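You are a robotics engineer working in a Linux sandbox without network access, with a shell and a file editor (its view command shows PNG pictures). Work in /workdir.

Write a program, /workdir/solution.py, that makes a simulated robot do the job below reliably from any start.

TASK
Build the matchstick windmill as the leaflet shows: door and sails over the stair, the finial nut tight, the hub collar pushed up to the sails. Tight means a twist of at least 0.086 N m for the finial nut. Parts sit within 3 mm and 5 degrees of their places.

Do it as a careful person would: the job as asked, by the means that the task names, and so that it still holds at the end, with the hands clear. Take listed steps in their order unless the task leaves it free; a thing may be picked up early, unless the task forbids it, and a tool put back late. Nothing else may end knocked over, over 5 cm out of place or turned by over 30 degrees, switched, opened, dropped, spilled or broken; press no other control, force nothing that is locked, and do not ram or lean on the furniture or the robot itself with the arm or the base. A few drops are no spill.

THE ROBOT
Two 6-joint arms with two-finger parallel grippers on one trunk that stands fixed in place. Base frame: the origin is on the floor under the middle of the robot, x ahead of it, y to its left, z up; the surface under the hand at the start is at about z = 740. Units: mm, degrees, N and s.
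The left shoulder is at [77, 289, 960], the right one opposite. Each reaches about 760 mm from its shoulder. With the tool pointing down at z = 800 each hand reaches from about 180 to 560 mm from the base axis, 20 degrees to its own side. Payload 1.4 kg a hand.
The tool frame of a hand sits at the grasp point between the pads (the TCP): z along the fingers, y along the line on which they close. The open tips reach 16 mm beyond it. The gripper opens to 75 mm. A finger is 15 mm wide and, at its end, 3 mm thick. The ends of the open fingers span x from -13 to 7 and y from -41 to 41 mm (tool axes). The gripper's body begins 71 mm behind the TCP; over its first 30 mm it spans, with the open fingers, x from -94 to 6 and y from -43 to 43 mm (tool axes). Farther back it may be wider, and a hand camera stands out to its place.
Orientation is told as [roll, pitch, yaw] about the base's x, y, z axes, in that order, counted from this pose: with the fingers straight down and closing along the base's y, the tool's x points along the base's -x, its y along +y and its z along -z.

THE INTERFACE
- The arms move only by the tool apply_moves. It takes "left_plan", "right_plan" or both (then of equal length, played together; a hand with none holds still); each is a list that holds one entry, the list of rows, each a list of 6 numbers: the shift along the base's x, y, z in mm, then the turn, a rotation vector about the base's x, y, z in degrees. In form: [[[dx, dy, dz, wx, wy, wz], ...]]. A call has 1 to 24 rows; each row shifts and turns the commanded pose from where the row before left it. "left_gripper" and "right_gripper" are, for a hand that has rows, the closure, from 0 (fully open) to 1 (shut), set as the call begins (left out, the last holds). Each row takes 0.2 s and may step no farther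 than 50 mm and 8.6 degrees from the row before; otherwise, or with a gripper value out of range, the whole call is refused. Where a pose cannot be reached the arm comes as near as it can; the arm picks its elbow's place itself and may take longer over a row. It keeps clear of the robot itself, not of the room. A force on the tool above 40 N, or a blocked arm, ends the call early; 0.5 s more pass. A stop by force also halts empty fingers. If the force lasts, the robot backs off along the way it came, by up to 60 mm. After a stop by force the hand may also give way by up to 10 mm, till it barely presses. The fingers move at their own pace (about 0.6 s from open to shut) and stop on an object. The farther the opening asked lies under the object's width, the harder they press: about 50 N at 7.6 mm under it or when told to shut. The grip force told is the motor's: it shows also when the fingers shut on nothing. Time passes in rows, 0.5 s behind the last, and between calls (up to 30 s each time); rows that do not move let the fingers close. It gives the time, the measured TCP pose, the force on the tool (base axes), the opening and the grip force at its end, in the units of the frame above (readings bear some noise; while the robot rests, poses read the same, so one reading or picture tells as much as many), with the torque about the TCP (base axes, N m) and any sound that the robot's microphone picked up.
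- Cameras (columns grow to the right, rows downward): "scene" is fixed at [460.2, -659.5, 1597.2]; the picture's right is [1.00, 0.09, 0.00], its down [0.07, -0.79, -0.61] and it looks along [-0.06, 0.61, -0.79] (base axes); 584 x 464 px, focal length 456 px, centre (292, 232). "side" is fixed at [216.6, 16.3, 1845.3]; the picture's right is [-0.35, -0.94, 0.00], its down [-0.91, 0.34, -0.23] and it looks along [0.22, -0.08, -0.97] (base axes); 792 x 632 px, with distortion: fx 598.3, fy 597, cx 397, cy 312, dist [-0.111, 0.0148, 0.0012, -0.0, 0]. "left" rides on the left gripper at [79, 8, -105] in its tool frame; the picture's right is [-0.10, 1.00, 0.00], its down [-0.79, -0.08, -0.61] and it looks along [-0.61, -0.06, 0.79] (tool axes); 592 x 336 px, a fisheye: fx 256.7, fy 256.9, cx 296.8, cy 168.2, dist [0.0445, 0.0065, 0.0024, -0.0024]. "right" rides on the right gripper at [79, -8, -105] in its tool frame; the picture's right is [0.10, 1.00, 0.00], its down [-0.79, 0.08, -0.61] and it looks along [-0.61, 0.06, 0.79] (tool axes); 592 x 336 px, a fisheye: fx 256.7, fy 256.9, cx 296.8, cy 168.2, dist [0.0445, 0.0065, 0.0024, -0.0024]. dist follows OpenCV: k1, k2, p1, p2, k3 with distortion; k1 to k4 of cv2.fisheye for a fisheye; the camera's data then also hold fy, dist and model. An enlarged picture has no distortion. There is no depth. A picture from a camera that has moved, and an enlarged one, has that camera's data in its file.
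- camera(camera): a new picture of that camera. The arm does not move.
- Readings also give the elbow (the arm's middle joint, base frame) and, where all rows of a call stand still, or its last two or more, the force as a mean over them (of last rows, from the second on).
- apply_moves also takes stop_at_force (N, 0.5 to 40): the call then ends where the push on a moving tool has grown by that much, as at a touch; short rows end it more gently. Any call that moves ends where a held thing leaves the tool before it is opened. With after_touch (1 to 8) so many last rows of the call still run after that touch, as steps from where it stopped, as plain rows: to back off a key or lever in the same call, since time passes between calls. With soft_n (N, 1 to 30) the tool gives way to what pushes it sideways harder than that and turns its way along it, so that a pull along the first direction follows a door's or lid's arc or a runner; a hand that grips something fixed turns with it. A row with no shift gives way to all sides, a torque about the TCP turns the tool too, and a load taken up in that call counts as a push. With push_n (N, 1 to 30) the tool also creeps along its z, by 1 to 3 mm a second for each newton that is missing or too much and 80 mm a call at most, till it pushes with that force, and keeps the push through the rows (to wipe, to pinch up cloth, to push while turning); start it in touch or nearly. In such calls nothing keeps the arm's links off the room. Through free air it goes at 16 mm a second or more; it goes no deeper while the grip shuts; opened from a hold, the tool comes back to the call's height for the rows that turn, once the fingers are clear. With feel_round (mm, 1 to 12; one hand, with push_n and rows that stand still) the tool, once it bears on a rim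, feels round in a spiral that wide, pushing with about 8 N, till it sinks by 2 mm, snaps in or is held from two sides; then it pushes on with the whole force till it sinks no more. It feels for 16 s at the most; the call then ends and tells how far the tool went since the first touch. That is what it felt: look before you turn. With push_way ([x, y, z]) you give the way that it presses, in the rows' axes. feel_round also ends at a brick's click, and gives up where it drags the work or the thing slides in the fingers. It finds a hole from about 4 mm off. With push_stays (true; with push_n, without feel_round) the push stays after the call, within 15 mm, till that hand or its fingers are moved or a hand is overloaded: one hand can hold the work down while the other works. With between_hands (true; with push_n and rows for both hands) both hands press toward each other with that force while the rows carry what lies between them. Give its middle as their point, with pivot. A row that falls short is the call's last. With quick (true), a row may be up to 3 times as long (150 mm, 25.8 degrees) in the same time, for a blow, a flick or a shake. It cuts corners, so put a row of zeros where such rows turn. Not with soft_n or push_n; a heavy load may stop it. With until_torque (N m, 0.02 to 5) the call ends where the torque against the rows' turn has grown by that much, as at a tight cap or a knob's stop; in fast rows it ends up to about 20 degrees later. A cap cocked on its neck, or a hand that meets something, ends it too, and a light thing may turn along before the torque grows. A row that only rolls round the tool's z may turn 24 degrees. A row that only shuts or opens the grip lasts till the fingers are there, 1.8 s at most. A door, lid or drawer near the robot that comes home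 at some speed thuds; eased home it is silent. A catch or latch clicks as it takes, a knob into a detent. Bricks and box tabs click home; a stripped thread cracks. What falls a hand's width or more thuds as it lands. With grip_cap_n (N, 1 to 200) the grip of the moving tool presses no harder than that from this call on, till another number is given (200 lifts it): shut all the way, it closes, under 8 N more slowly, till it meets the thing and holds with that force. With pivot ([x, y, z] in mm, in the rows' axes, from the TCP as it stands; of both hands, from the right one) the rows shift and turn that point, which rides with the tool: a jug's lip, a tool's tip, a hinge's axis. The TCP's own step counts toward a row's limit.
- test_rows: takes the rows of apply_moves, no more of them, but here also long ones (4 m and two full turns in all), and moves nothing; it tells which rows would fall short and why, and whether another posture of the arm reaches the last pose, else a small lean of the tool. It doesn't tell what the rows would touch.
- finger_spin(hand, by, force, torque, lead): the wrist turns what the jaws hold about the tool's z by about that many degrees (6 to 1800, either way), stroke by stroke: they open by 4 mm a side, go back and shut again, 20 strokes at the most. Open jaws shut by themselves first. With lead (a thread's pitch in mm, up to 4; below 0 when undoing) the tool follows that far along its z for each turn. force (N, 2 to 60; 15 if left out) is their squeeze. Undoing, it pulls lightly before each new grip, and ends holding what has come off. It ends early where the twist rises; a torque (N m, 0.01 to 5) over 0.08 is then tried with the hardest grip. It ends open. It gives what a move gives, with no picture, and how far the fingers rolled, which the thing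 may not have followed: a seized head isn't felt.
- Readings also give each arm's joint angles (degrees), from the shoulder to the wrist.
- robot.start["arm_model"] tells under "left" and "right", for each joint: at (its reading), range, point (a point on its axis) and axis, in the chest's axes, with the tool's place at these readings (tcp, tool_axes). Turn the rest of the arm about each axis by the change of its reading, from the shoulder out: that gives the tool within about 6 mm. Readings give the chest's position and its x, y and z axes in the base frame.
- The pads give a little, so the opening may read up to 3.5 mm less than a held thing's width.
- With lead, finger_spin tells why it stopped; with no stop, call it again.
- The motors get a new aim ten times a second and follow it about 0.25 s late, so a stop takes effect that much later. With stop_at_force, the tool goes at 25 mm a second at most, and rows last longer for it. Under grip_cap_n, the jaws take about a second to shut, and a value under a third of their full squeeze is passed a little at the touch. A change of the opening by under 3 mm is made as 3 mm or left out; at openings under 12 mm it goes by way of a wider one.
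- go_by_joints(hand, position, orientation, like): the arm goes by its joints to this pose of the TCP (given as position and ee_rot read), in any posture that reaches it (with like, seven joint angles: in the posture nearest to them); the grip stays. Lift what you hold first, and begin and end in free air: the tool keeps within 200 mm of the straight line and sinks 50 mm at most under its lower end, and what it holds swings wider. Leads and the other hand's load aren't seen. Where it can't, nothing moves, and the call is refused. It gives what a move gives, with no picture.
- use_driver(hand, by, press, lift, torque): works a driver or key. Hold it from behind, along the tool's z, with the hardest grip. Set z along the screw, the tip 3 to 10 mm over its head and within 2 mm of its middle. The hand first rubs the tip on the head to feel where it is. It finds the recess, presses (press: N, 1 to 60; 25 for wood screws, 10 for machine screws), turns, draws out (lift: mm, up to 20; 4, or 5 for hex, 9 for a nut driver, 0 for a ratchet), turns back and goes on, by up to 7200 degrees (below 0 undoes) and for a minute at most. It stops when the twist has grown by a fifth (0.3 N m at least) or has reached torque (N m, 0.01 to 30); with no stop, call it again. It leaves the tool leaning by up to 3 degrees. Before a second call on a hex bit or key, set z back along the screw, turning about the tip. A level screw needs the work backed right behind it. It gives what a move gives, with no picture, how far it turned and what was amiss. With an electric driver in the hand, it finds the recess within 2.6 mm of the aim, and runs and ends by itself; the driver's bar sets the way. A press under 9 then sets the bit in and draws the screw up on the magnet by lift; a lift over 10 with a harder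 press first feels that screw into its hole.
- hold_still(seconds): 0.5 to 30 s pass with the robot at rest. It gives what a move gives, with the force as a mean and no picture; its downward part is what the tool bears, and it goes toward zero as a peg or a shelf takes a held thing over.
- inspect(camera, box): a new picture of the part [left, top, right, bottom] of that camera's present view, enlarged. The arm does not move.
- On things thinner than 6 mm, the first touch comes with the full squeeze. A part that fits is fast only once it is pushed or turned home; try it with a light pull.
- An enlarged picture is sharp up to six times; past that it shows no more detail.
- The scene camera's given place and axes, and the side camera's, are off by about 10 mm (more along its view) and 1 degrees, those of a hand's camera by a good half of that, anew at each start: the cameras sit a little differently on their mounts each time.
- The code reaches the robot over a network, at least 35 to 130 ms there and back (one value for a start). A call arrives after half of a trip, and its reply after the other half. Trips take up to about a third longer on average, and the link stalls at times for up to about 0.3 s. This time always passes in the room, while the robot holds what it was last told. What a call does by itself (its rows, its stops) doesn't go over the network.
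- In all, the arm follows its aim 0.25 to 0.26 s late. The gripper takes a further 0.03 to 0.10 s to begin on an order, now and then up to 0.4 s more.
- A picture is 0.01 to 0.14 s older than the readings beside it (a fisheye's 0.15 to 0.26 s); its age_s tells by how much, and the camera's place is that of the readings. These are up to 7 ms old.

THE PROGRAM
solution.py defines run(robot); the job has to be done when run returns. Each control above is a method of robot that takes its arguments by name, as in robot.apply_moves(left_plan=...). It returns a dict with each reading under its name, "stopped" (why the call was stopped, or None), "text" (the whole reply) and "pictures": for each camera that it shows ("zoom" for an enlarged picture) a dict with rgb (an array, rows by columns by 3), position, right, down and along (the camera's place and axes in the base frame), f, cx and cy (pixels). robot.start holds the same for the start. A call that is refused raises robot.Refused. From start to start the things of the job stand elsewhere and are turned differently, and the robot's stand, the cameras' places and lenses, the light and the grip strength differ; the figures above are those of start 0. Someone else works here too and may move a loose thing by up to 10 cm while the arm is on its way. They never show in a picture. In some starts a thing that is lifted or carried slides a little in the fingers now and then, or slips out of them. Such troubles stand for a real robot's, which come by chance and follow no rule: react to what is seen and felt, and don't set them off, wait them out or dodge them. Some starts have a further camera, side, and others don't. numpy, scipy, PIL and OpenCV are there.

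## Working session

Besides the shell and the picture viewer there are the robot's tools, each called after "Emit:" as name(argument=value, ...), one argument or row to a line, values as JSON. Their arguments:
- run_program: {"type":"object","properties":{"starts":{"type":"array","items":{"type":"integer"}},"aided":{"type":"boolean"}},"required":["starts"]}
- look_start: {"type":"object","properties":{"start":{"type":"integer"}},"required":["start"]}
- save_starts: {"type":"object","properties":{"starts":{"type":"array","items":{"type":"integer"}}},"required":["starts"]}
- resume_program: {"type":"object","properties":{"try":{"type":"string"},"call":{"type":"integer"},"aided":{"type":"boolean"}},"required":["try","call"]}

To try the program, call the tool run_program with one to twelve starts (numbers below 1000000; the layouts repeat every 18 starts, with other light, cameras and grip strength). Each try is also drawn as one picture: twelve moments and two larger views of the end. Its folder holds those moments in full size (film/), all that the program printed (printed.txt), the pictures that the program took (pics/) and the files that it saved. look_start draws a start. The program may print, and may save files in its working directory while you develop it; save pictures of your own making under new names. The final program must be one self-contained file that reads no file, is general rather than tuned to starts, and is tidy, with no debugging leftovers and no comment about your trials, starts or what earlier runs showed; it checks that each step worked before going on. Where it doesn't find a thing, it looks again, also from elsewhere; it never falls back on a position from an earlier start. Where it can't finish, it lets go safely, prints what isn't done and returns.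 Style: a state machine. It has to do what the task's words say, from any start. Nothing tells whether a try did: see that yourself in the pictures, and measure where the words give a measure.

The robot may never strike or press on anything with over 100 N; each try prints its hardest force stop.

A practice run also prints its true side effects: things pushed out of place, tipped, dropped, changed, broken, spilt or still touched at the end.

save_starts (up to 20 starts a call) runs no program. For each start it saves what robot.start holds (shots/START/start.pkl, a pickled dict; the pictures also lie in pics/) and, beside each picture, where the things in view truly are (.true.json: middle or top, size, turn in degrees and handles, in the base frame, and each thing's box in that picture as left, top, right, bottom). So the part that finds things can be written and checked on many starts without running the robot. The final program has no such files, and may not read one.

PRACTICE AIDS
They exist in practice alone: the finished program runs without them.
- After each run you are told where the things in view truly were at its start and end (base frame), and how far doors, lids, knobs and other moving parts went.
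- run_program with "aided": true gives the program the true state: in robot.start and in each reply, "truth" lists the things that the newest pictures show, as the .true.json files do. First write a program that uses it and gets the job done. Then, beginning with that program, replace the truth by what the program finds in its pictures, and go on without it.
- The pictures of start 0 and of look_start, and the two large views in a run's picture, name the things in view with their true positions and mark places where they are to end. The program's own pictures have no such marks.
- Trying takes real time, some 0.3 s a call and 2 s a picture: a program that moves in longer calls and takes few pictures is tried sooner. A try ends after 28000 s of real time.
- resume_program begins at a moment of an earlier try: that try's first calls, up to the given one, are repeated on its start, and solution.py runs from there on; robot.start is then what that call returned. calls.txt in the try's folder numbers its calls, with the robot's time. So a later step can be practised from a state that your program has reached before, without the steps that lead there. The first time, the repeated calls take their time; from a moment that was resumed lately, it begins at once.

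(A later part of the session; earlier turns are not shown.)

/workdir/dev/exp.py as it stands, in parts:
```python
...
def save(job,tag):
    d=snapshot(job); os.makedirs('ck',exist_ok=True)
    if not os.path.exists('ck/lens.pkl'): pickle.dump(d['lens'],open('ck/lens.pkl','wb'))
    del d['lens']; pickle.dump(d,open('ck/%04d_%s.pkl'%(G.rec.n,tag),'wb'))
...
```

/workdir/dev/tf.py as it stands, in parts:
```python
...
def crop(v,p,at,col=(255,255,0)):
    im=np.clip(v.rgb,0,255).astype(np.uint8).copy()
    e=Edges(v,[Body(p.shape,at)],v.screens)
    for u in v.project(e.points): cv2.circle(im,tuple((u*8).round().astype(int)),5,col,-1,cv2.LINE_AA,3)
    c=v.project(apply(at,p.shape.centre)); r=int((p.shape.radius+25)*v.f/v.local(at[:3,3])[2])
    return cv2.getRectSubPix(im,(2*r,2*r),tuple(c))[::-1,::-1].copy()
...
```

Emit:
run_program(
  starts=[320,321,322,323,324,325,326,327,328,329],
)

```text
start 320: the program ran to its end; ended at 2027 s after 990 calls; force stops 0; side effects: none; picture: runs/080_start320/film.png
truly, at the start (base frame, mm): door tier middle [487.0, 297.0, 772.0], turned 38.0 degrees; wide tier middle [315.0, 620.0, 768.0], turned 30.0 degrees; mill gallery middle [435.0, 492.0, 766.0], turned 45.0 degrees; medium tier middle [254.0, 295.0, 772.0], turned 148.0 degrees; narrow tier middle [322.0, 449.0, 772.0], turned 103.0 degrees; door stair middle [333.0, 283.0, 758.0], turned 55.0 degrees; mill head middle [391.0, -124.0, 781.0], turned 171.0 degrees; mill roof middle [533.0, -105.0, 760.0], turned 150.0 degrees; tail vane middle [443.0, -185.0, 778.0], turned -90.0 degrees; wind shaft middle [300.0, 40.0, 760.0], turned -90.0 degrees; sail arm middle [217.0, -138.0, 752.0], turned -87.0 degrees; sail arm middle [274.0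, -95.0, 818.0], turned -176.0 degrees; hub collar middle [274.0, -190.0, 763.0], turned -90.0 degrees; finial nut middle [495.0, 186.0, 761.0], turned 15.0 degrees; mill ground middle [389.0, 180.0, 763.0], turned -90.0 degrees; windmill kit board middle [374.0, 180.0, 759.0], turned -90.0 degrees
truly, at the end (base frame, mm): door tier middle [399.0, 180.0, 784.0], turned -92.0 degrees; wide tier middle [399.0, 180.0, 814.0], turned -90.0 degrees; mill gallery middle [399.0, 180.0, 838.0], turned -178.0 degrees; medium tier middle [399.0, 180.0, 862.0], turned 2.0 degrees; narrow tier middle [400.0, 180.0, 892.0], turned 0.0 degrees; door stair middle [351.0, 180.0, 770.0], turned -90.0 degrees; mill head middle [407.0, 181.0, 931.0], turned -90.0 degrees; mill roof middle [400.0, 181.0, 939.0], turned 180.0 degrees; tail vane middle [442.0, 180.0, 941.0], turned -90.0 degrees; wind shaft middle [356.0, 181.0, 916.0], turned -90.0 degrees; sail arm middle [350.0, 181.0, 915.0], turned -90.0 degrees; sail arm middle [343.0, 181.0, 915.0], turned 1.0 degrees; hub collar middle [334.0, 181.0, 914.0], turned 90.0 degrees; finial nut middle [400.0, 181.0, 962.0], turned 133.0 degrees; rubbing cork middle [219.0, -382.0, 771.0], turned -90.0 degrees; burnisher middle [289.0, -382.0, 779.0], turned -90.0 degrees
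setback: the left arm was stopped: stopped in row 5 (left hand): the held thing left the tool; the commanded pose is now the measured one
setback: the left arm was stopped: stopped in row 5 (left hand): the held thing left the tool; the commanded pose is now the measured one
setback: the fingers have not closed on the roof as they should
the windmill is built

start 321: the program ran to its end; ended at 1991 s after 993 calls; force stops 0; side effects: none; picture: runs/080_start321/film.png
truly, at the start (base frame, mm): door tier middle [642.0, 431.0, 768.0], turned 103.0 degrees; wide tier middle [342.0, 447.0, 772.0], turned -75.0 degrees; mill gallery middle [530.0, 365.0, 766.0], turned -180.0 degrees; medium tier middle [513.0, 482.0, 772.0], turned 79.0 degrees; narrow tier middle [412.0, 567.0, 767.0], turned -6.0 degrees; door stair middle [324.0, 234.0, 758.0], turned -115.0 degrees; mill head middle [379.0, -77.0, 781.0], turned -143.0 degrees; mill roof middle [637.0, -146.0, 759.0], turned -78.0 degrees; tail vane middle [543.0, -235.0, 778.0], turned -90.0 degrees; wind shaft middle [400.0, -10.0, 760.0], turned -90.0 degrees; sail arm middle [502.0, -191.0, 764.0], turned -171.0 degrees; sail arm middle [374.0, -145.0, 818.0], turned -150.0 degrees; hub collar middle [374.0, -240.0, 763.0], turned -90.0 degrees; finial nut middle [582.0, 9.0, 761.0], turned -167.0 degrees; rubbing cork middle [319.0, -432.0, 771.0], turned -90.0 degrees; burnisher middle [389.0, -432.0, 779.0], turned -90.0 degrees
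truly, at the end (base frame, mm): door tier middle [499.0, 130.0, 784.0], turned -92.0 degrees; wide tier middle [499.0, 130.0, 814.0], turned 180.0 degrees; mill gallery middle [499.0, 130.0, 838.0], turned 0.0 degrees; medium tier middle [500.0, 130.0, 862.0], turned -1.0 degrees; narrow tier middle [500.0, 130.0, 892.0], turned -91.0 degrees; door stair middle [451.0, 130.0, 770.0], turned -90.0 degrees; mill head middle [508.0, 130.0, 931.0], turned -91.0 degrees; mill roof middle [500.0, 131.0, 939.0], turned -89.0 degrees; tail vane middle [542.0, 130.0, 941.0], turned -91.0 degrees; wind shaft middle [457.0, 131.0, 916.0], turned -91.0 degrees; sail arm middle [451.0, 131.0, 915.0], turned -91.0 degrees; sail arm middle [444.0, 131.0, 915.0], turned 0.0 degrees; hub collar middle [434.0, 131.0, 914.0], turned 89.0 degrees; finial nut middle [500.0, 130.0, 962.0], turned -174.0 degrees; rubbing cork middle [319.0, -432.0, 771.0], turned -90.0 degrees; burnisher middle [389.0, -432.0, 779.0], turned -90.0 degrees
setback: no hand can take the stair to its place
the windmill is built

start 322: the program ran to its end; ended at 1846 s after 972 calls; force stops 0; side effects: none; picture: runs/080_start322/film.png
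truly, at the start (base frame, mm): door tier middle [293.0, 93.0, 772.0], turned -176.0 degrees; wide tier middle [524.0, 271.0, 772.0], turned 90.0 degrees; mill gallery middle [259.0, 451.0, 764.0], turned 8.0 degrees; medium tier middle [254.0, 234.0, 767.0], turned 151.0 degrees; narrow tier middle [542.0, 186.0, 772.0], turned -35.0 degrees; door stair middle [381.0, 520.0, 746.0], turned -104.0 degrees; mill head middle [469.0, -90.0, 781.0], turned 6.0 degrees; mill roof middle [566.0, -2.0, 763.0], turned 0.0 degrees; tail vane middle [493.0, -285.0, 778.0], turned -90.0 degrees; wind shaft middle [350.0, -60.0, 760.0], turned -90.0 degrees; sail arm middle [322.0, -363.0, 748.0], turned 10.0 degrees; sail arm middle [324.0, -195.0, 818.0], turned -130.0 degrees; hub collar middle [324.0, -290.0, 763.0], turned -90.0 degrees; finial nut middle [250.0, -102.0, 752.0], turned -149.0 degrees; mill ground middle [439.0, 80.0, 763.0], turned -90.0 degrees; windmill kit board middle [424.0, 80.0, 759.0], turned -90.0 degrees
truly, at the end (base frame, mm): door tier middle [449.0, 80.0, 784.0], turned -89.0 degrees; wide tier middle [450.0, 80.0, 814.0], turned 91.0 degrees; mill gallery middle [450.0, 80.0, 838.0], turned -90.0 degrees; medium tier middle [450.0, 80.0, 862.0], turned -1.0 degrees; narrow tier middle [450.0, 80.0, 892.0], turned -91.0 degrees; door stair middle [401.0, 81.0, 770.0], turned -90.0 degrees; mill head middle [458.0, 80.0, 931.0], turned -91.0 degrees; mill roof middle [451.0, 81.0, 939.0], turned 0.0 degrees; tail vane middle [493.0, 80.0, 941.0], turned -91.0 degrees; wind shaft middle [407.0, 81.0, 916.0], turned -90.0 degrees; sail arm middle [401.0, 81.0, 915.0], turned -90.0 degrees; sail arm middle [394.0, 81.0, 915.0], turned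 -1.0 degrees; hub collar middle [384.0, 81.0, 914.0], turned -90.0 degrees; finial nut middle [451.0, 80.0, 962.0], turned -11.0 degrees; rubbing cork middle [269.0, -482.0, 771.0], turned -90.0 degrees; burnisher middle [339.0, -482.0, 779.0], turned -90.0 degrees
the windmill is built

start 323: the program ran to its end; ended at 5209 s after 2373 calls; force stops 0; side effects: none; picture: runs/080_start323/film.png
truly, at the start (base frame, mm): door tier middle [329.0, -15.0, 772.0], turned 130.0 degrees; wide tier middle [479.0, 442.0, 772.0], turned -175.0 degrees; mill gallery middle [573.0, 173.0, 766.0], turned -76.0 degrees; medium tier middle [494.0, 306.0, 772.0], turned -15.0 degrees; narrow tier middle [392.0, 283.0, 772.0], turned 114.0 degrees; door stair middle [442.0, 167.0, 758.0], turned -170.0 degrees; mill head middle [514.0, -278.0, 781.0], turned -102.0 degrees; mill roof middle [515.0, -140.0, 763.0], turned 64.0 degrees; tail vane middle [543.0, -335.0, 778.0], turned -90.0 degrees; wind shaft middle [400.0, -110.0, 760.0], turned -90.0 degrees; sail arm middle [647.0, -223.0, 743.0], turned 95.0 degrees; sail arm middle [374.0, -245.0, 818.0], turned 79.0 degrees; hub collar middle [374.0, -340.0, 763.0], turned -90.0 degrees; finial nut middle [473.0, -342.0, 761.0], turned -85.0 degrees; rubbing cork middle [319.0, -532.0, 771.0], turned -90.0 degrees; burnisher middle [389.0, -532.0, 779.0], turned -90.0 degrees
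truly, at the end (base frame, mm): door tier middle [499.0, 30.0, 784.0], turned -88.0 degrees; wide tier middle [499.0, 30.0, 814.0], turned -179.0 degrees; mill gallery middle [500.0, 30.0, 838.0], turned -90.0 degrees; medium tier middle [500.0, 31.0, 862.0], turned 0.0 degrees; narrow tier middle [500.0, 31.0, 892.0], turned 89.0 degrees; door stair middle [452.0, 30.0, 770.0], turned -90.0 degrees; mill head middle [508.0, 31.0, 931.0], turned -91.0 degrees; mill roof middle [500.0, 31.0, 939.0], turned 90.0 degrees; tail vane middle [542.0, 30.0, 941.0], turned -91.0 degrees; wind shaft middle [457.0, 31.0, 916.0], turned -91.0 degrees; sail arm middle [451.0, 31.0, 915.0], turned -91.0 degrees; sail arm middle [443.0, 31.0, 915.0], turned -1.0 degrees; hub collar middle [431.0, 30.0, 774.0], turned 90.0 degrees; finial nut middle [500.0, 31.0, 962.0], turned -166.0 degrees; rubbing cork middle [319.0, -532.0, 771.0], turned -90.0 degrees; burnisher middle [389.0, -532.0, 779.0], turned -90.0 degrees
setback: the left arm was stopped: stopped in row 1 (left hand): the held thing left the tool; the commanded pose is now the measured one
setback: the hub collar is not to be found
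setback: the hub collar is not to be found
setback: the hub collar is not to be found
setback: the hub collar is not to be found
setback: the hub collar is not to be found
setback: the hub collar is not to be found
setback: the hub collar is not to be found
setback: the hub collar is not to be found
setback: the hub collar is not to be found
setback: the hub collar is not to be found
setback: the hub collar is not to be found
setback: the hub collar is not to be found
not done: the hub collar is not on

start 324: the program ran to its end; ended at 1774 s after 891 calls; force stops 0; side effects: none; picture: runs/080_start324/film.png
truly, at the start (base frame, mm): door tier middle [522.0, 294.0, 772.0], turned -36.0 degrees; wide tier middle [306.0, 31.0, 768.0], turned -115.0 degrees; mill gallery middle [343.0, 188.0, 766.0], turned 92.0 degrees; medium tier middle [562.0, 138.0, 772.0], turned -32.0 degrees; narrow tier middle [513.0, 434.0, 772.0], turned -128.0 degrees; door stair middle [599.0, 263.0, 758.0], turned -99.0 degrees; mill head middle [529.0, -172.0, 781.0], turned -40.0 degrees; mill roof middle [594.0, -401.0, 759.0], turned 0.0 degrees; tail vane middle [543.0, -335.0, 778.0], turned -90.0 degrees; wind shaft middle [400.0, -110.0, 760.0], turned -90.0 degrees; sail arm middle [493.0, -302.0, 764.0], turned -94.0 degrees; sail arm middle [374.0, -245.0, 818.0], turned 178.0 degrees; hub collar middle [374.0, -340.0, 763.0], turned -90.0 degrees; finial nut middle [557.0, -95.0, 761.0], turned -7.0 degrees; rubbing cork middle [319.0, -532.0, 771.0], turned -90.0 degrees; burnisher middle [389.0, -532.0, 779.0], turned -90.0 degrees
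truly, at the end (base frame, mm): door tier middle [499.0, 30.0, 784.0], turned -92.0 degrees; wide tier middle [499.0, 30.0, 814.0], turned -90.0 degrees; mill gallery middle [499.0, 30.0, 838.0], turned 92.0 degrees; medium tier middle [499.0, 30.0, 862.0], turned 2.0 degrees; narrow tier middle [500.0, 30.0, 892.0], turned -88.0 degrees; door stair middle [451.0, 30.0, 770.0], turned -90.0 degrees; mill head middle [508.0, 31.0, 931.0], turned -89.0 degrees; mill roof middle [500.0, 31.0, 939.0], turned 94.0 degrees; tail vane middle [542.0, 32.0, 941.0], turned -89.0 degrees; wind shaft middle [456.0, 30.0, 916.0], turned -90.0 degrees; sail arm middle [450.0, 31.0, 915.0], turned -90.0 degrees; sail arm middle [443.0, 31.0, 915.0], turned 0.0 degrees; hub collar middle [434.0, 30.0, 914.0], turned -90.0 degrees; finial nut middle [500.0, 31.0, 962.0], turned 168.0 degrees; rubbing cork middle [319.0, -532.0, 771.0], turned -90.0 degrees; burnisher middle [389.0, -532.0, 779.0], turned -90.0 degrees
setback: something keeps the fingers from the roof
the windmill is built

start 325: the program ran to its end; ended at 1649 s after 850 calls; force stops 0; side effects: none; picture: runs/080_start325/film.png
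truly, at the start (base frame, mm): door tier middle [329.0, 268.0, 772.0], turned -16.0 degrees; wide tier middle [306.0, 130.0, 768.0], turned -59.0 degrees; mill gallery middle [566.0, 171.0, 766.0], turned -178.0 degrees; medium tier middle [455.0, 230.0, 772.0], turned 174.0 degrees; narrow tier middle [514.0, 413.0, 772.0], turned -40.0 degrees; door stair middle [347.0, 380.0, 758.0], turned 103.0 degrees; mill head middle [306.0, -56.0, 778.0], turned 100.0 degrees; mill roof middle [363.0, -163.0, 763.0], turned -71.0 degrees; tail vane middle [543.0, -335.0, 778.0], turned -90.0 degrees; wind shaft middle [400.0, -110.0, 760.0], turned -90.0 degrees; sail arm middle [539.0, -220.0, 764.0], turned -11.0 degrees; sail arm middle [374.0, -245.0, 818.0], turned -6.0 degrees; hub collar middle [374.0, -340.0, 763.0], turned -90.0 degrees; finial nut middle [467.0, -102.0, 761.0], turned 18.0 degrees; mill ground middle [489.0, 30.0, 763.0], turned -90.0 degrees; windmill kit board middle [474.0, 30.0, 759.0], turned -90.0 degrees
truly, at the end (base frame, mm): door tier middle [499.0, 30.0, 784.0], turned -88.0 degrees; wide tier middle [499.0, 30.0, 814.0], turned 2.0 degrees; mill gallery middle [499.0, 31.0, 838.0], turned -179.0 degrees; medium tier middle [499.0, 30.0, 862.0], turned -179.0 degrees; narrow tier middle [500.0, 30.0, 892.0], turned -90.0 degrees; door stair middle [451.0, 30.0, 770.0], turned -91.0 degrees; mill head middle [507.0, 30.0, 931.0], turned -91.0 degrees; mill roof middle [500.0, 30.0, 939.0], turned 1.0 degrees; tail vane middle [542.0, 30.0, 941.0], turned -91.0 degrees; wind shaft middle [456.0, 31.0, 916.0], turned -90.0 degrees; sail arm middle [450.0, 31.0, 915.0], turned 90.0 degrees; sail arm middle [443.0, 31.0, 915.0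], turned -1.0 degrees; hub collar middle [433.0, 30.0, 914.0], turned 90.0 degrees; finial nut middle [500.0, 30.0, 962.0], turned -138.0 degrees; rubbing cork middle [319.0, -532.0, 771.0], turned -90.0 degrees; burnisher middle [389.0, -532.0, 779.0], turned -90.0 degrees
the windmill is built

start 326: the program ran to its end; ended at 2642 s after 1501 calls; force stops 0; side effects: none; picture: runs/080_start326/film.png
truly, at the start (base frame, mm): door tier middle [506.0, 104.0, 772.0], turned 84.0 degrees; wide tier middle [346.0, 259.0, 772.0], turned -177.0 degrees; mill gallery middle [335.0, 486.0, 766.0], turned 75.0 degrees; medium tier middle [246.0, 42.0, 772.0], turned 73.0 degrees; narrow tier middle [228.0, 516.0, 768.0], turned 51.0 degrees; door stair middle [273.0, 356.0, 758.0], turned 97.0 degrees; mill head middle [210.0, -70.0, 778.0], turned 155.0 degrees; mill roof middle [464.0, -168.0, 763.0], turned -134.0 degrees; tail vane middle [443.0, -285.0, 778.0], turned -90.0 degrees; wind shaft middle [300.0, -60.0, 760.0], turned -90.0 degrees; sail arm middle [378.0, -171.0, 764.0], turned -56.0 degrees; sail arm middle [274.0, -195.0, 818.0], turned 5.0 degrees; hub collar middle [274.0, -290.0, 763.0], turned -90.0 degrees; finial nut middle [312.0, -169.0, 761.0], turned 15.0 degrees; mill ground middle [389.0, 80.0, 763.0], turned -90.0 degrees; windmill kit board middle [374.0, 80.0, 759.0], turned -90.0 degrees
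truly, at the end (base frame, mm): door tier middle [399.0, 80.0, 784.0], turned -89.0 degrees; wide tier middle [400.0, 80.0, 814.0], turned 91.0 degrees; mill gallery middle [400.0, 80.0, 838.0], turned -179.0 degrees; medium tier middle [400.0, 79.0, 862.0], turned 1.0 degrees; narrow tier middle [401.0, 79.0, 892.0], turned -89.0 degrees; door stair middle [351.0, 80.0, 770.0], turned -90.0 degrees; mill head middle [409.0, 80.0, 931.0], turned -89.0 degrees; mill roof middle [401.0, 79.0, 939.0], turned -89.0 degrees; tail vane middle [443.0, 80.0, 941.0], turned -89.0 degrees; wind shaft middle [357.0, 79.0, 916.0], turned -90.0 degrees; sail arm middle [351.0, 79.0, 915.0], turned -90.0 degrees; sail arm middle [344.0, 79.0, 915.0], turned 1.0 degrees; hub collar middle [335.0, 79.0, 914.0], turned 90.0 degrees; finial nut middle [401.0, 80.0, 962.0], turned -150.0 degrees; burnisher middle [289.0, -482.0, 779.0], turned -90.0 degrees; rubbing cork middle [219.0, -482.0, 771.0], turned -90.0 degrees
setback: the fingers have not closed on the finial nut as they should
setback: the red sail does not go on
setback: the red sail does not go on
setback: the red sail does not go on
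the windmill is built

start 327: the program ran to its end; ended at 2018 s after 998 calls; force stops 0; side effects: none; picture: runs/080_start327/film.png
truly, at the start (base frame, mm): door tier middle [480.0, 299.0, 772.0], turned 127.0 degrees; wide tier middle [256.0, 157.0, 772.0], turned 103.0 degrees; mill gallery middle [472.0, 484.0, 766.0], turned 152.0 degrees; medium tier middle [203.0, 431.0, 767.0], turned 104.0 degrees; narrow tier middle [278.0, 563.0, 772.0], turned -3.0 degrees; door stair middle [377.0, 392.0, 758.0], turned -152.0 degrees; mill head middle [343.0, -298.0, 760.0], turned -98.0 degrees; mill roof middle [452.0, -254.0, 759.0], turned 63.0 degrees; tail vane middle [443.0, -185.0, 778.0], turned -90.0 degrees; wind shaft middle [300.0, 40.0, 760.0], turned -90.0 degrees; sail arm middle [565.0, -173.0, 743.0], turned -101.0 degrees; sail arm middle [274.0, -95.0, 818.0], turned -165.0 degrees; hub collar middle [274.0, -190.0, 763.0], turned -90.0 degrees; finial nut middle [520.0, 175.0, 761.0], turned 123.0 degrees; mill ground middle [389.0, 180.0, 763.0], turned -90.0 degrees; windmill kit board middle [374.0, 180.0, 759.0], turned -90.0 degrees
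truly, at the end (base frame, mm): door tier middle [399.0, 180.0, 784.0], turned -88.0 degrees; wide tier middle [399.0, 180.0, 814.0], turned 91.0 degrees; mill gallery middle [399.0, 180.0, 838.0], turned -90.0 degrees; medium tier middle [400.0, 180.0, 862.0], turned 179.0 degrees; narrow tier middle [400.0, 180.0, 892.0], turned -91.0 degrees; door stair middle [351.0, 181.0, 770.0], turned -91.0 degrees; mill head middle [408.0, 180.0, 931.0], turned -91.0 degrees; mill roof middle [400.0, 180.0, 939.0], turned 180.0 degrees; tail vane middle [442.0, 180.0, 941.0], turned -91.0 degrees; wind shaft middle [356.0, 181.0, 916.0], turned -90.0 degrees; sail arm middle [350.0, 181.0, 915.0], turned 90.0 degrees; sail arm middle [343.0, 181.0, 915.0], turned -1.0 degrees; hub collar middle [334.0, 181.0, 914.0], turned 90.0 degrees; finial nut middle [400.0, 181.0, 962.0], turned 138.0 degrees; burnisher middle [289.0, -382.0, 779.0], turned -90.0 degrees; rubbing cork middle [219.0, -382.0, 771.0], turned -90.0 degrees
setback: the left arm was stopped: stopped in row 6 (left hand): the held thing left the tool; the commanded pose is now the measured one
the windmill is built

start 328: the program ran to its end; ended at 1936 s after 953 calls; force stops 0; side effects: none; picture: runs/080_start328/film.png
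truly, at the start (base frame, mm): door tier middle [398.0, 253.0, 772.0], turned -82.0 degrees; wide tier middle [204.0, -27.0, 768.0], turned 61.0 degrees; mill gallery middle [457.0, 386.0, 766.0], turned 72.0 degrees; medium tier middle [225.0, 117.0, 772.0], turned -127.0 degrees; narrow tier middle [503.0, 286.0, 772.0], turned 111.0 degrees; door stair middle [268.0, 225.0, 758.0], turned -65.0 degrees; mill head middle [421.0, -105.0, 781.0], turned -101.0 degrees; mill roof middle [421.0, -183.0, 763.0], turned 111.0 degrees; tail vane middle [443.0, -335.0, 778.0], turned -90.0 degrees; wind shaft middle [301.0, -110.0, 760.0], turned -90.0 degrees; sail arm middle [297.0, -210.0, 764.0], turned 178.0 degrees; sail arm middle [274.0, -245.0, 818.0], turned 175.0 degrees; hub collar middle [274.0, -340.0, 763.0], turned -90.0 degrees; finial nut middle [514.0, -277.0, 761.0], turned 106.0 degrees; mill ground middle [389.0, 30.0, 763.0], turned -90.0 degrees; windmill kit board middle [374.0, 30.0, 759.0], turned -90.0 degrees
truly, at the end (base frame, mm): door tier middle [399.0, 31.0, 784.0], turned -91.0 degrees; wide tier middle [400.0, 31.0, 814.0], turned -92.0 degrees; mill gallery middle [400.0, 31.0, 838.0], turned -2.0 degrees; medium tier middle [400.0, 31.0, 862.0], turned 87.0 degrees; narrow tier middle [400.0, 32.0, 892.0], turned 87.0 degrees; door stair middle [351.0, 31.0, 770.0], turned -90.0 degrees; mill head middle [408.0, 32.0, 931.0], turned -91.0 degrees; mill roof middle [400.0, 32.0, 939.0], turned 178.0 degrees; tail vane middle [442.0, 31.0, 941.0], turned -91.0 degrees; wind shaft middle [356.0, 32.0, 916.0], turned -90.0 degrees; sail arm middle [350.0, 32.0, 915.0], turned -90.0 degrees; sail arm middle [343.0, 32.0, 915.0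], turned 0.0 degrees; hub collar middle [334.0, 32.0, 914.0], turned -89.0 degrees; finial nut middle [400.0, 32.0, 962.0], turned -117.0 degrees; burnisher middle [289.0, -532.0, 779.0], turned -90.0 degrees; rubbing cork middle [219.0, -532.0, 771.0], turned -90.0 degrees
setback: the fingers have not closed on the roof as they should
setback: the tail vane and its seat are not seen well
the windmill is built

start 329: the program ran to its end; ended at 1738 s after 912 calls; force stops 1, the hardest at 40 N; side effects: none; picture: runs/080_start329/film.png
truly, at the start (base frame, mm): door tier middle [308.0, 73.0, 769.0], turned -11.0 degrees; wide tier middle [335.0, 470.0, 772.0], turned 19.0 degrees; mill gallery middle [581.0, 393.0, 766.0], turned 143.0 degrees; medium tier middle [531.0, 220.0, 772.0], turned 44.0 degrees; narrow tier middle [325.0, 163.0, 772.0], turned 21.0 degrees; door stair middle [342.0, 263.0, 758.0], turned 56.0 degrees; mill head middle [605.0, -39.0, 781.0], turned -167.0 degrees; mill roof middle [591.0, -336.0, 763.0], turned -143.0 degrees; tail vane middle [543.0, -285.0, 778.0], turned -90.0 degrees; wind shaft middle [401.0, -60.0, 760.0], turned -90.0 degrees; sail arm middle [453.0, -151.0, 764.0], turned -170.0 degrees; sail arm middle [374.0, -195.0, 818.0], turned 7.0 degrees; hub collar middle [374.0, -290.0, 763.0], turned -90.0 degrees; finial nut middle [326.0, -155.0, 760.0], turned 19.0 degrees; rubbing cork middle [319.0, -482.0, 771.0], turned -90.0 degrees; burnisher middle [389.0, -482.0, 779.0], turned -90.0 degrees
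truly, at the end (base frame, mm): door tier middle [499.0, 80.0, 784.0], turned -90.0 degrees; wide tier middle [499.0, 80.0, 814.0], turned -88.0 degrees; mill gallery middle [500.0, 80.0, 838.0], turned 92.0 degrees; medium tier middle [500.0, 80.0, 862.0], turned 2.0 degrees; narrow tier middle [501.0, 80.0, 892.0], turned 92.0 degrees; door stair middle [451.0, 81.0, 770.0], turned -90.0 degrees; mill head middle [508.0, 80.0, 931.0], turned -89.0 degrees; mill roof middle [501.0, 80.0, 939.0], turned -178.0 degrees; tail vane middle [543.0, 80.0, 941.0], turned -90.0 degrees; wind shaft middle [457.0, 80.0, 916.0], turned -90.0 degrees; sail arm middle [451.0, 80.0, 915.0], turned 90.0 degrees; sail arm middle [444.0, 80.0, 915.0], turned 0.0 degrees; hub collar middle [434.0, 80.0, 914.0], turned -90.0 degrees; finial nut middle [501.0, 80.0, 962.0], turned -106.0 degrees; rubbing cork middle [319.0, -482.0, 771.0], turned -90.0 degrees; burnisher middle [389.0, -482.0, 779.0], turned -90.0 degrees
the windmill is built
```

```bash
cd /workdir && ls runs/080_start323 && ls runs/080_start323/film && cat runs/080_start323/printed.txt | head -20 && grep -n "left the tool" runs/080_start323/calls.txt | head; for s in 320 327 329; do echo == $s; grep -n -i "left the tool\|force" runs/080_start$s/calls.txt | grep -v stop_at_force | head -5 | cut -c1-250; done; head -5 runs/080_start323/calls.txt | cut -c1-200
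```

```text
calls.txt
film
film.png
pics
printed.txt
solution.py
00_0s.png
01_92s.png
02_231s.png
03_448s.png
04_887s.png
05_1222s.png
06_1866s.png
07_2552s.png
08_3313s.png
09_3869s.png
10_4518s.png
11_5209s.png
setback: the left arm was stopped: stopped in row 1 (left hand): the held thing left the tool; the commanded pose is now the measured one
setback: the hub collar is not to be found
setback: the hub collar is not to be found
setback: the hub collar is not to be found
setback: the hub collar is not to be found
setback: the hub collar is not to be found
setback: the hub collar is not to be found
setback: the hub collar is not to be found
setback: the hub collar is not to be found
setback: the hub collar is not to be found
setback: the hub collar is not to be found
setback: the hub collar is not to be found
setback: the hub collar is not to be found
not done: the hub collar is not on
== 320
== 327
== 329
1 13.5 s apply_moves
2 13.6 s inspect
3 13.7 s inspect
4 13.8 s inspect
5 15.5 s apply_moves
```

View /workdir/runs/080_start323/film.png

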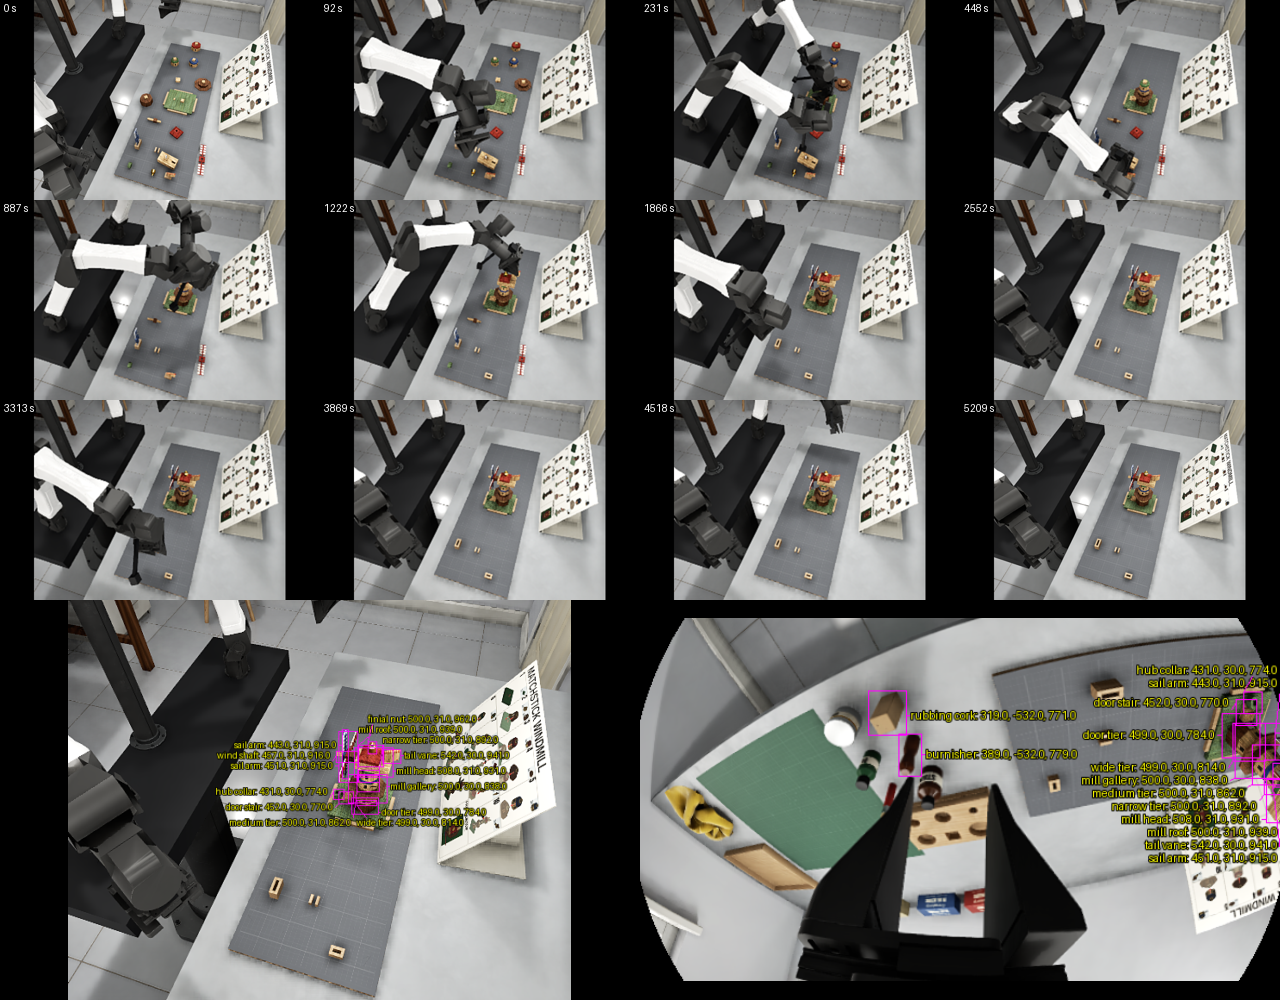

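```bash
cd /workdir && export OMP_NUM_THREADS=1 OPENBLAS_NUM_THREADS=1 && python3 - <<'E'
from PIL import Image
S=[320,321,322,324,325,326,327,328,329]
W=Image.new('RGB',(3*420,3*420))
import glob
for i,s in enumerate(S):
    f=sorted(glob.glob(f'runs/080_start{s}/film/*.png'))[-1]
    im=Image.open(f).convert('RGB'); print(s,f,im.size)
    w,h=im.size
    c=im.crop((int(w*.33),int(h*.12),int(w*.33)+int(h*.62),int(h*.74))).resize((420,420),Image.LANCZOS)
    W.paste(c,((i%3)*420,(i//3)*420))
W.save('tmp/ends_080.png')
E
awk '$2>1650 && $2<1900' runs/080_start323/calls.txt | awk '{printf "%s:%s:%s  ", $1,$2,$4} END{print ""}' | fold -w 200; ls runs/080_start323/pics | wc -l; ls runs/080_start323/pics | sed -n '1,4p'
```

```text
320 runs/080_start320/film/11_2027s.png (640, 400)
321 runs/080_start321/film/11_1991s.png (640, 400)
322 runs/080_start322/film/11_1846s.png (640, 400)
324 runs/080_start324/film/11_1774s.png (640, 400)
325 runs/080_start325/film/11_1649s.png (640, 400)
326 runs/080_start326/film/11_2642s.png (640, 400)
327 runs/080_start327/film/11_2018s.png (640, 400)
328 runs/080_start328/film/11_1936s.png (640, 400)
329 runs/080_start329/film/11_1738s.png (640, 400)
876:1651.7:apply_moves  877:1651.8:inspect  878:1659.4:apply_moves  879:1660.2:apply_moves  880:1660.2:inspect  881:1662.4:apply_moves  882:1663.8:apply_moves  883:1664.7:apply_moves  884:1667.1:apply
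_moves  885:1667.1:inspect  886:1672.3:apply_moves  887:1677.8:apply_moves  888:1677.9:inspect  889:1681.4:apply_moves  890:1681.4:inspect  891:1685.0:apply_moves  892:1687.0:apply_moves  893:1687.0:i
nspect  894:1687.1:inspect  895:1690.4:apply_moves  896:1691.6:apply_moves  897:1693.4:apply_moves  898:1695.5:apply_moves  899:1695.6:inspect  900:1695.7:inspect  901:1701.6:apply_moves  902:1702.5:a
pply_moves  903:1703.3:go_by_joints  904:1704.0:go_by_joints  905:1705.0:apply_moves  906:1709.2:apply_moves  907:1712.7:apply_moves  908:1716.3:apply_moves  909:1716.3:inspect  910:1716.6:inspect  91
1:1723.8:apply_moves  912:1726.0:apply_moves  913:1731.2:apply_moves  914:1731.2:inspect  915:1731.4:inspect  916:1731.5:inspect  917:1737.5:apply_moves  918:1739.9:apply_moves  919:1740.0:inspect  92
0:1745.0:apply_moves  921:1750.4:apply_moves  922:1751.3:apply_moves  923:1751.4:inspect  924:1757.1:apply_moves  925:1757.8:apply_moves  926:1763.3:apply_moves  927:1763.3:inspect  928:1768.5:apply_m
oves  929:1768.6:inspect  930:1771.2:apply_moves  931:1775.4:apply_moves  932:1775.5:inspect  933:1779.9:apply_moves  934:1783.5:apply_moves  935:1783.6:inspect  936:1787.8:apply_moves  937:1791.1:app
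ly_moves  938:1791.1:inspect  939:1794.9:apply_moves  940:1796.9:apply_moves  941:1796.9:inspect  942:1799.3:apply_moves  943:1801.5:apply_moves  944:1801.6:inspect  945:1804.2:apply_moves  946:1806.6
:apply_moves  947:1806.6:inspect  948:1809.4:apply_moves  949:1812.8:apply_moves  950:1812.8:inspect  951:1816.6:apply_moves  952:1818.0:apply_moves  953:1818.0:inspect  954:1820.4:apply_moves  955:18
20.4:inspect  956:1823.0:apply_moves  957:1826.2:apply_moves  958:1826.2:inspect  959:1829.7:apply_moves  960:1832.5:apply_moves  961:1832.6:inspect  962:1837.1:apply_moves  963:1837.2:inspect  964:18
40.4:apply_moves  965:1840.5:inspect  966:1844.2:apply_moves  967:1844.2:inspect  968:1847.6:apply_moves  969:1847.7:inspect  970:1854.3:apply_moves  971:1855.4:apply_moves  972:1857.8:apply_moves  97
3:1857.9:inspect  974:1861.3:apply_moves  975:1865.7:apply_moves  976:1865.8:inspect  977:1871.3:apply_moves  978:1874.1:apply_moves  979:1874.2:inspect  980:1877.3:apply_moves  981:1882.7:apply_moves
  982:1882.8:inspect  983:1888.7:apply_moves  984:1892.1:apply_moves  985:1892.1:inspect  986:1895.8:apply_moves  987:1899.0:apply_moves  988:1899.1:inspect  
1660
000_left.json
000_left.png
000_right.json
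000_right.png
```

View /workdir/tmp/ends_080.png

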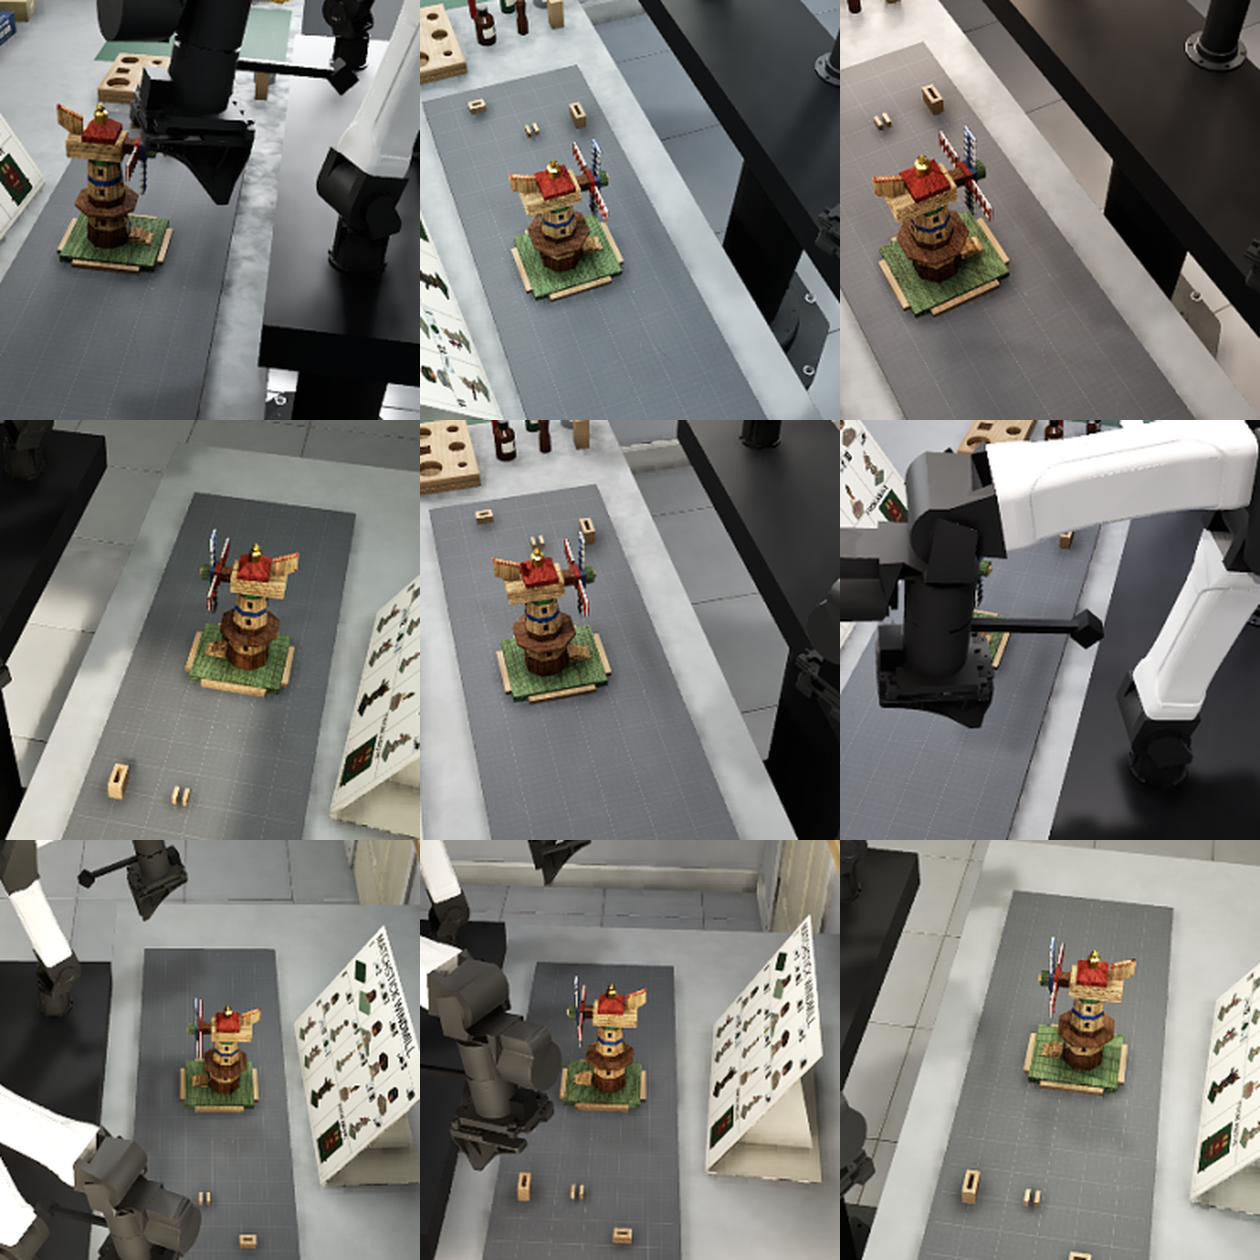

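```bash
cd /workdir && export OMP_NUM_THREADS=1 OPENBLAS_NUM_THREADS=1 && awk '$4=="inspect"||$4=="camera"{n++; if($1>=860&&$1<=960) printf "%d:%d ", $1,n} END{print "total",n}' runs/080_start323/calls.txt; ls runs/080_start323/pics/*.png | wc -l; ls runs/080_start323/pics/*.png | sed -n '300,345p' | xargs -n1 basename | tr '\n' ' '; grep -n "^def \|^class \|    def " src/*.py | grep -i "find\|search\|lost\|drop\|blob\|backdrop\|spot\|locate" 
```

```text
860:291 861:292 864:293 865:294 868:295 871:296 872:297 877:298 880:299 885:300 888:301 890:302 893:303 894:304 899:305 900:306 909:307 910:308 914:309 915:310 916:311 919:312 923:313 927:314 929:315 932:316 935:317 938:318 941:319 944:320 947:321 950:322 953:323 955:324 958:325 total 826
830
1685_zoom.png 1687_zoom.png 1690_zoom.png 1693_zoom.png 1696_zoom.png 1699_zoom.png 1702_zoom.png 1705_zoom.png 1708_zoom.png 170_zoom.png 1714_zoom.png 1715_zoom.png 1719_zoom.png 171_zoom.png 1720_zoom.png 1721_zoom.png 1724_zoom.png 1727_zoom.png 1730_zoom.png 1732_zoom.png 1736_zoom.png 1739_zoom.png 1742_zoom.png 1745_zoom.png 1748_zoom.png 1751_zoom.png 1754_zoom.png 1757_zoom.png 175_zoom.png 1760_zoom.png 1763_zoom.png 1766_zoom.png 1768_zoom.png 1770_zoom.png 1772_zoom.png 1774_zoom.png 1777_zoom.png 1780_zoom.png 1783_zoom.png 1786_zoom.png 1789_zoom.png 1792_zoom.png 1795_zoom.png 1798_zoom.png 179_zoom.png 1802_zoom.png src/e_vision.py:180:    def find(self, view, points, reach):
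src/g_hand.py:185:    def peck(self, point, spot, way, beyond):
src/g_hand.py:192:    def line_up(self, point, spot, way, tolerance=0.45):
src/h_scene.py:315:    def locate(self, hand, reach=2.0):
src/i_parts.py:97:    def find_rests(self):
src/i_parts.py:113:    def find_lookalikes(self):
src/i_parts.py:145:    def find_grasps(self):
src/j_plan.py:153:    def spots(self, usable):
src/j_plan.py:285:    def cheapest(self, table, goals, spots, regrasps):
src/k_find.py:13:class Missing(Trouble):
src/k_find.py:16:    def __init__(self, part):
src/k_find.py:21:class Elsewhere(Trouble):
src/k_find.py:25:class Unseen(Trouble):
src/k_find.py:29:class Evidence:
src/k_find.py:32:    def __init__(self, view, floors, known, backdrop):
src/k_find.py:51:    def cover(self, bodies):
src/k_find.py:55:    def look_up(self, points, materials):
src/k_find.py:63:    def nearness(self, depth):
src/k_find.py:67:    def weigh(self, skin, poses):
src/k_find.py:80:    def weigh_closely(self, body):
src/k_find.py:93:class Sighting:
src/k_find.py:96:    def __init__(self, part, at, doubt, evidence, others, reach, start=None):
src/k_find.py:106:    def sights(self):
src/k_find.py:110:class Finder:
src/k_find.py:113:    def __init__(self, scene):
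src/k_find.py:116:    def evidence(self, view, part=None):
src/k_find.py:123:    def floor(self, points):
src/k_find.py:132:    def settle(self, part, poses):
src/k_find.py:143:    def traces(self, part, evidence):
src/k_find.py:154:    def guesses(self, part, eyes, rays):
src/k_find.py:171:    def scores(self, part, evidence, poses):
src/k_find.py:176:    def likeliest(self, part, evidence, poses):
src/k_find.py:191:    def shown(self, part, at, evidence):
src/k_find.py:194:    def showing(self, part, at, evidence):
src/k_find.py:199:    def sight_resting(self, part, at, evidence):
src/k_find.py:203:    def best_of(self, part, sightings):
src/k_find.py:210:    def sight_leaning(self, part, at, evidence):
src/k_find.py:213:    def propped(self, part, sighting):
src/k_find.py:226:    def rivals(self, part, sighting):
src/k_find.py:232:    def identify(self, part, evidence, near=None):
src/k_find.py:263:    def record(self, part, sighting):
src/k_find.py:268:    def record_all(self, views, wanted=None):
src/k_find.py:278:    def look_in_holder(self, part):
src/k_find.py:295:    def view_of_patch(self, hand, point, swing=0.0):
src/k_find.py:299:    def survey(self, swing=0.0):
src/k_find.py:307:    def search(self, part):
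src/k_find.py:326:    def is_clear(self, part):
src/k_find.py:337:    def view_from_elsewhere(self, part):
src/k_find.py:353:    def sight_again(self, part, evidence):
src/k_find.py:359:    def examine(self, part):
src/k_find.py:376:    def reconcile(self, hand, part, found):
src/k_find.py:391:    def confirm(self, hand, part):
src/k_find.py:400:        def is_near(found):
src/k_find.py:415:    def sight_offer(self, hand, part):
src/k_find.py:425:    def sight_load(self, hand, views, thorough=False):
src/k_find.py:431:        def sight(at, slack=1):
src/k_find.py:434:        def departure(poses):
src/l_work.py:21:    def __init__(self, scene, finder):
src/m_screw.py:112:    def find_again(self, part, views):
src/n_job.py:73:    def locate(self):
```

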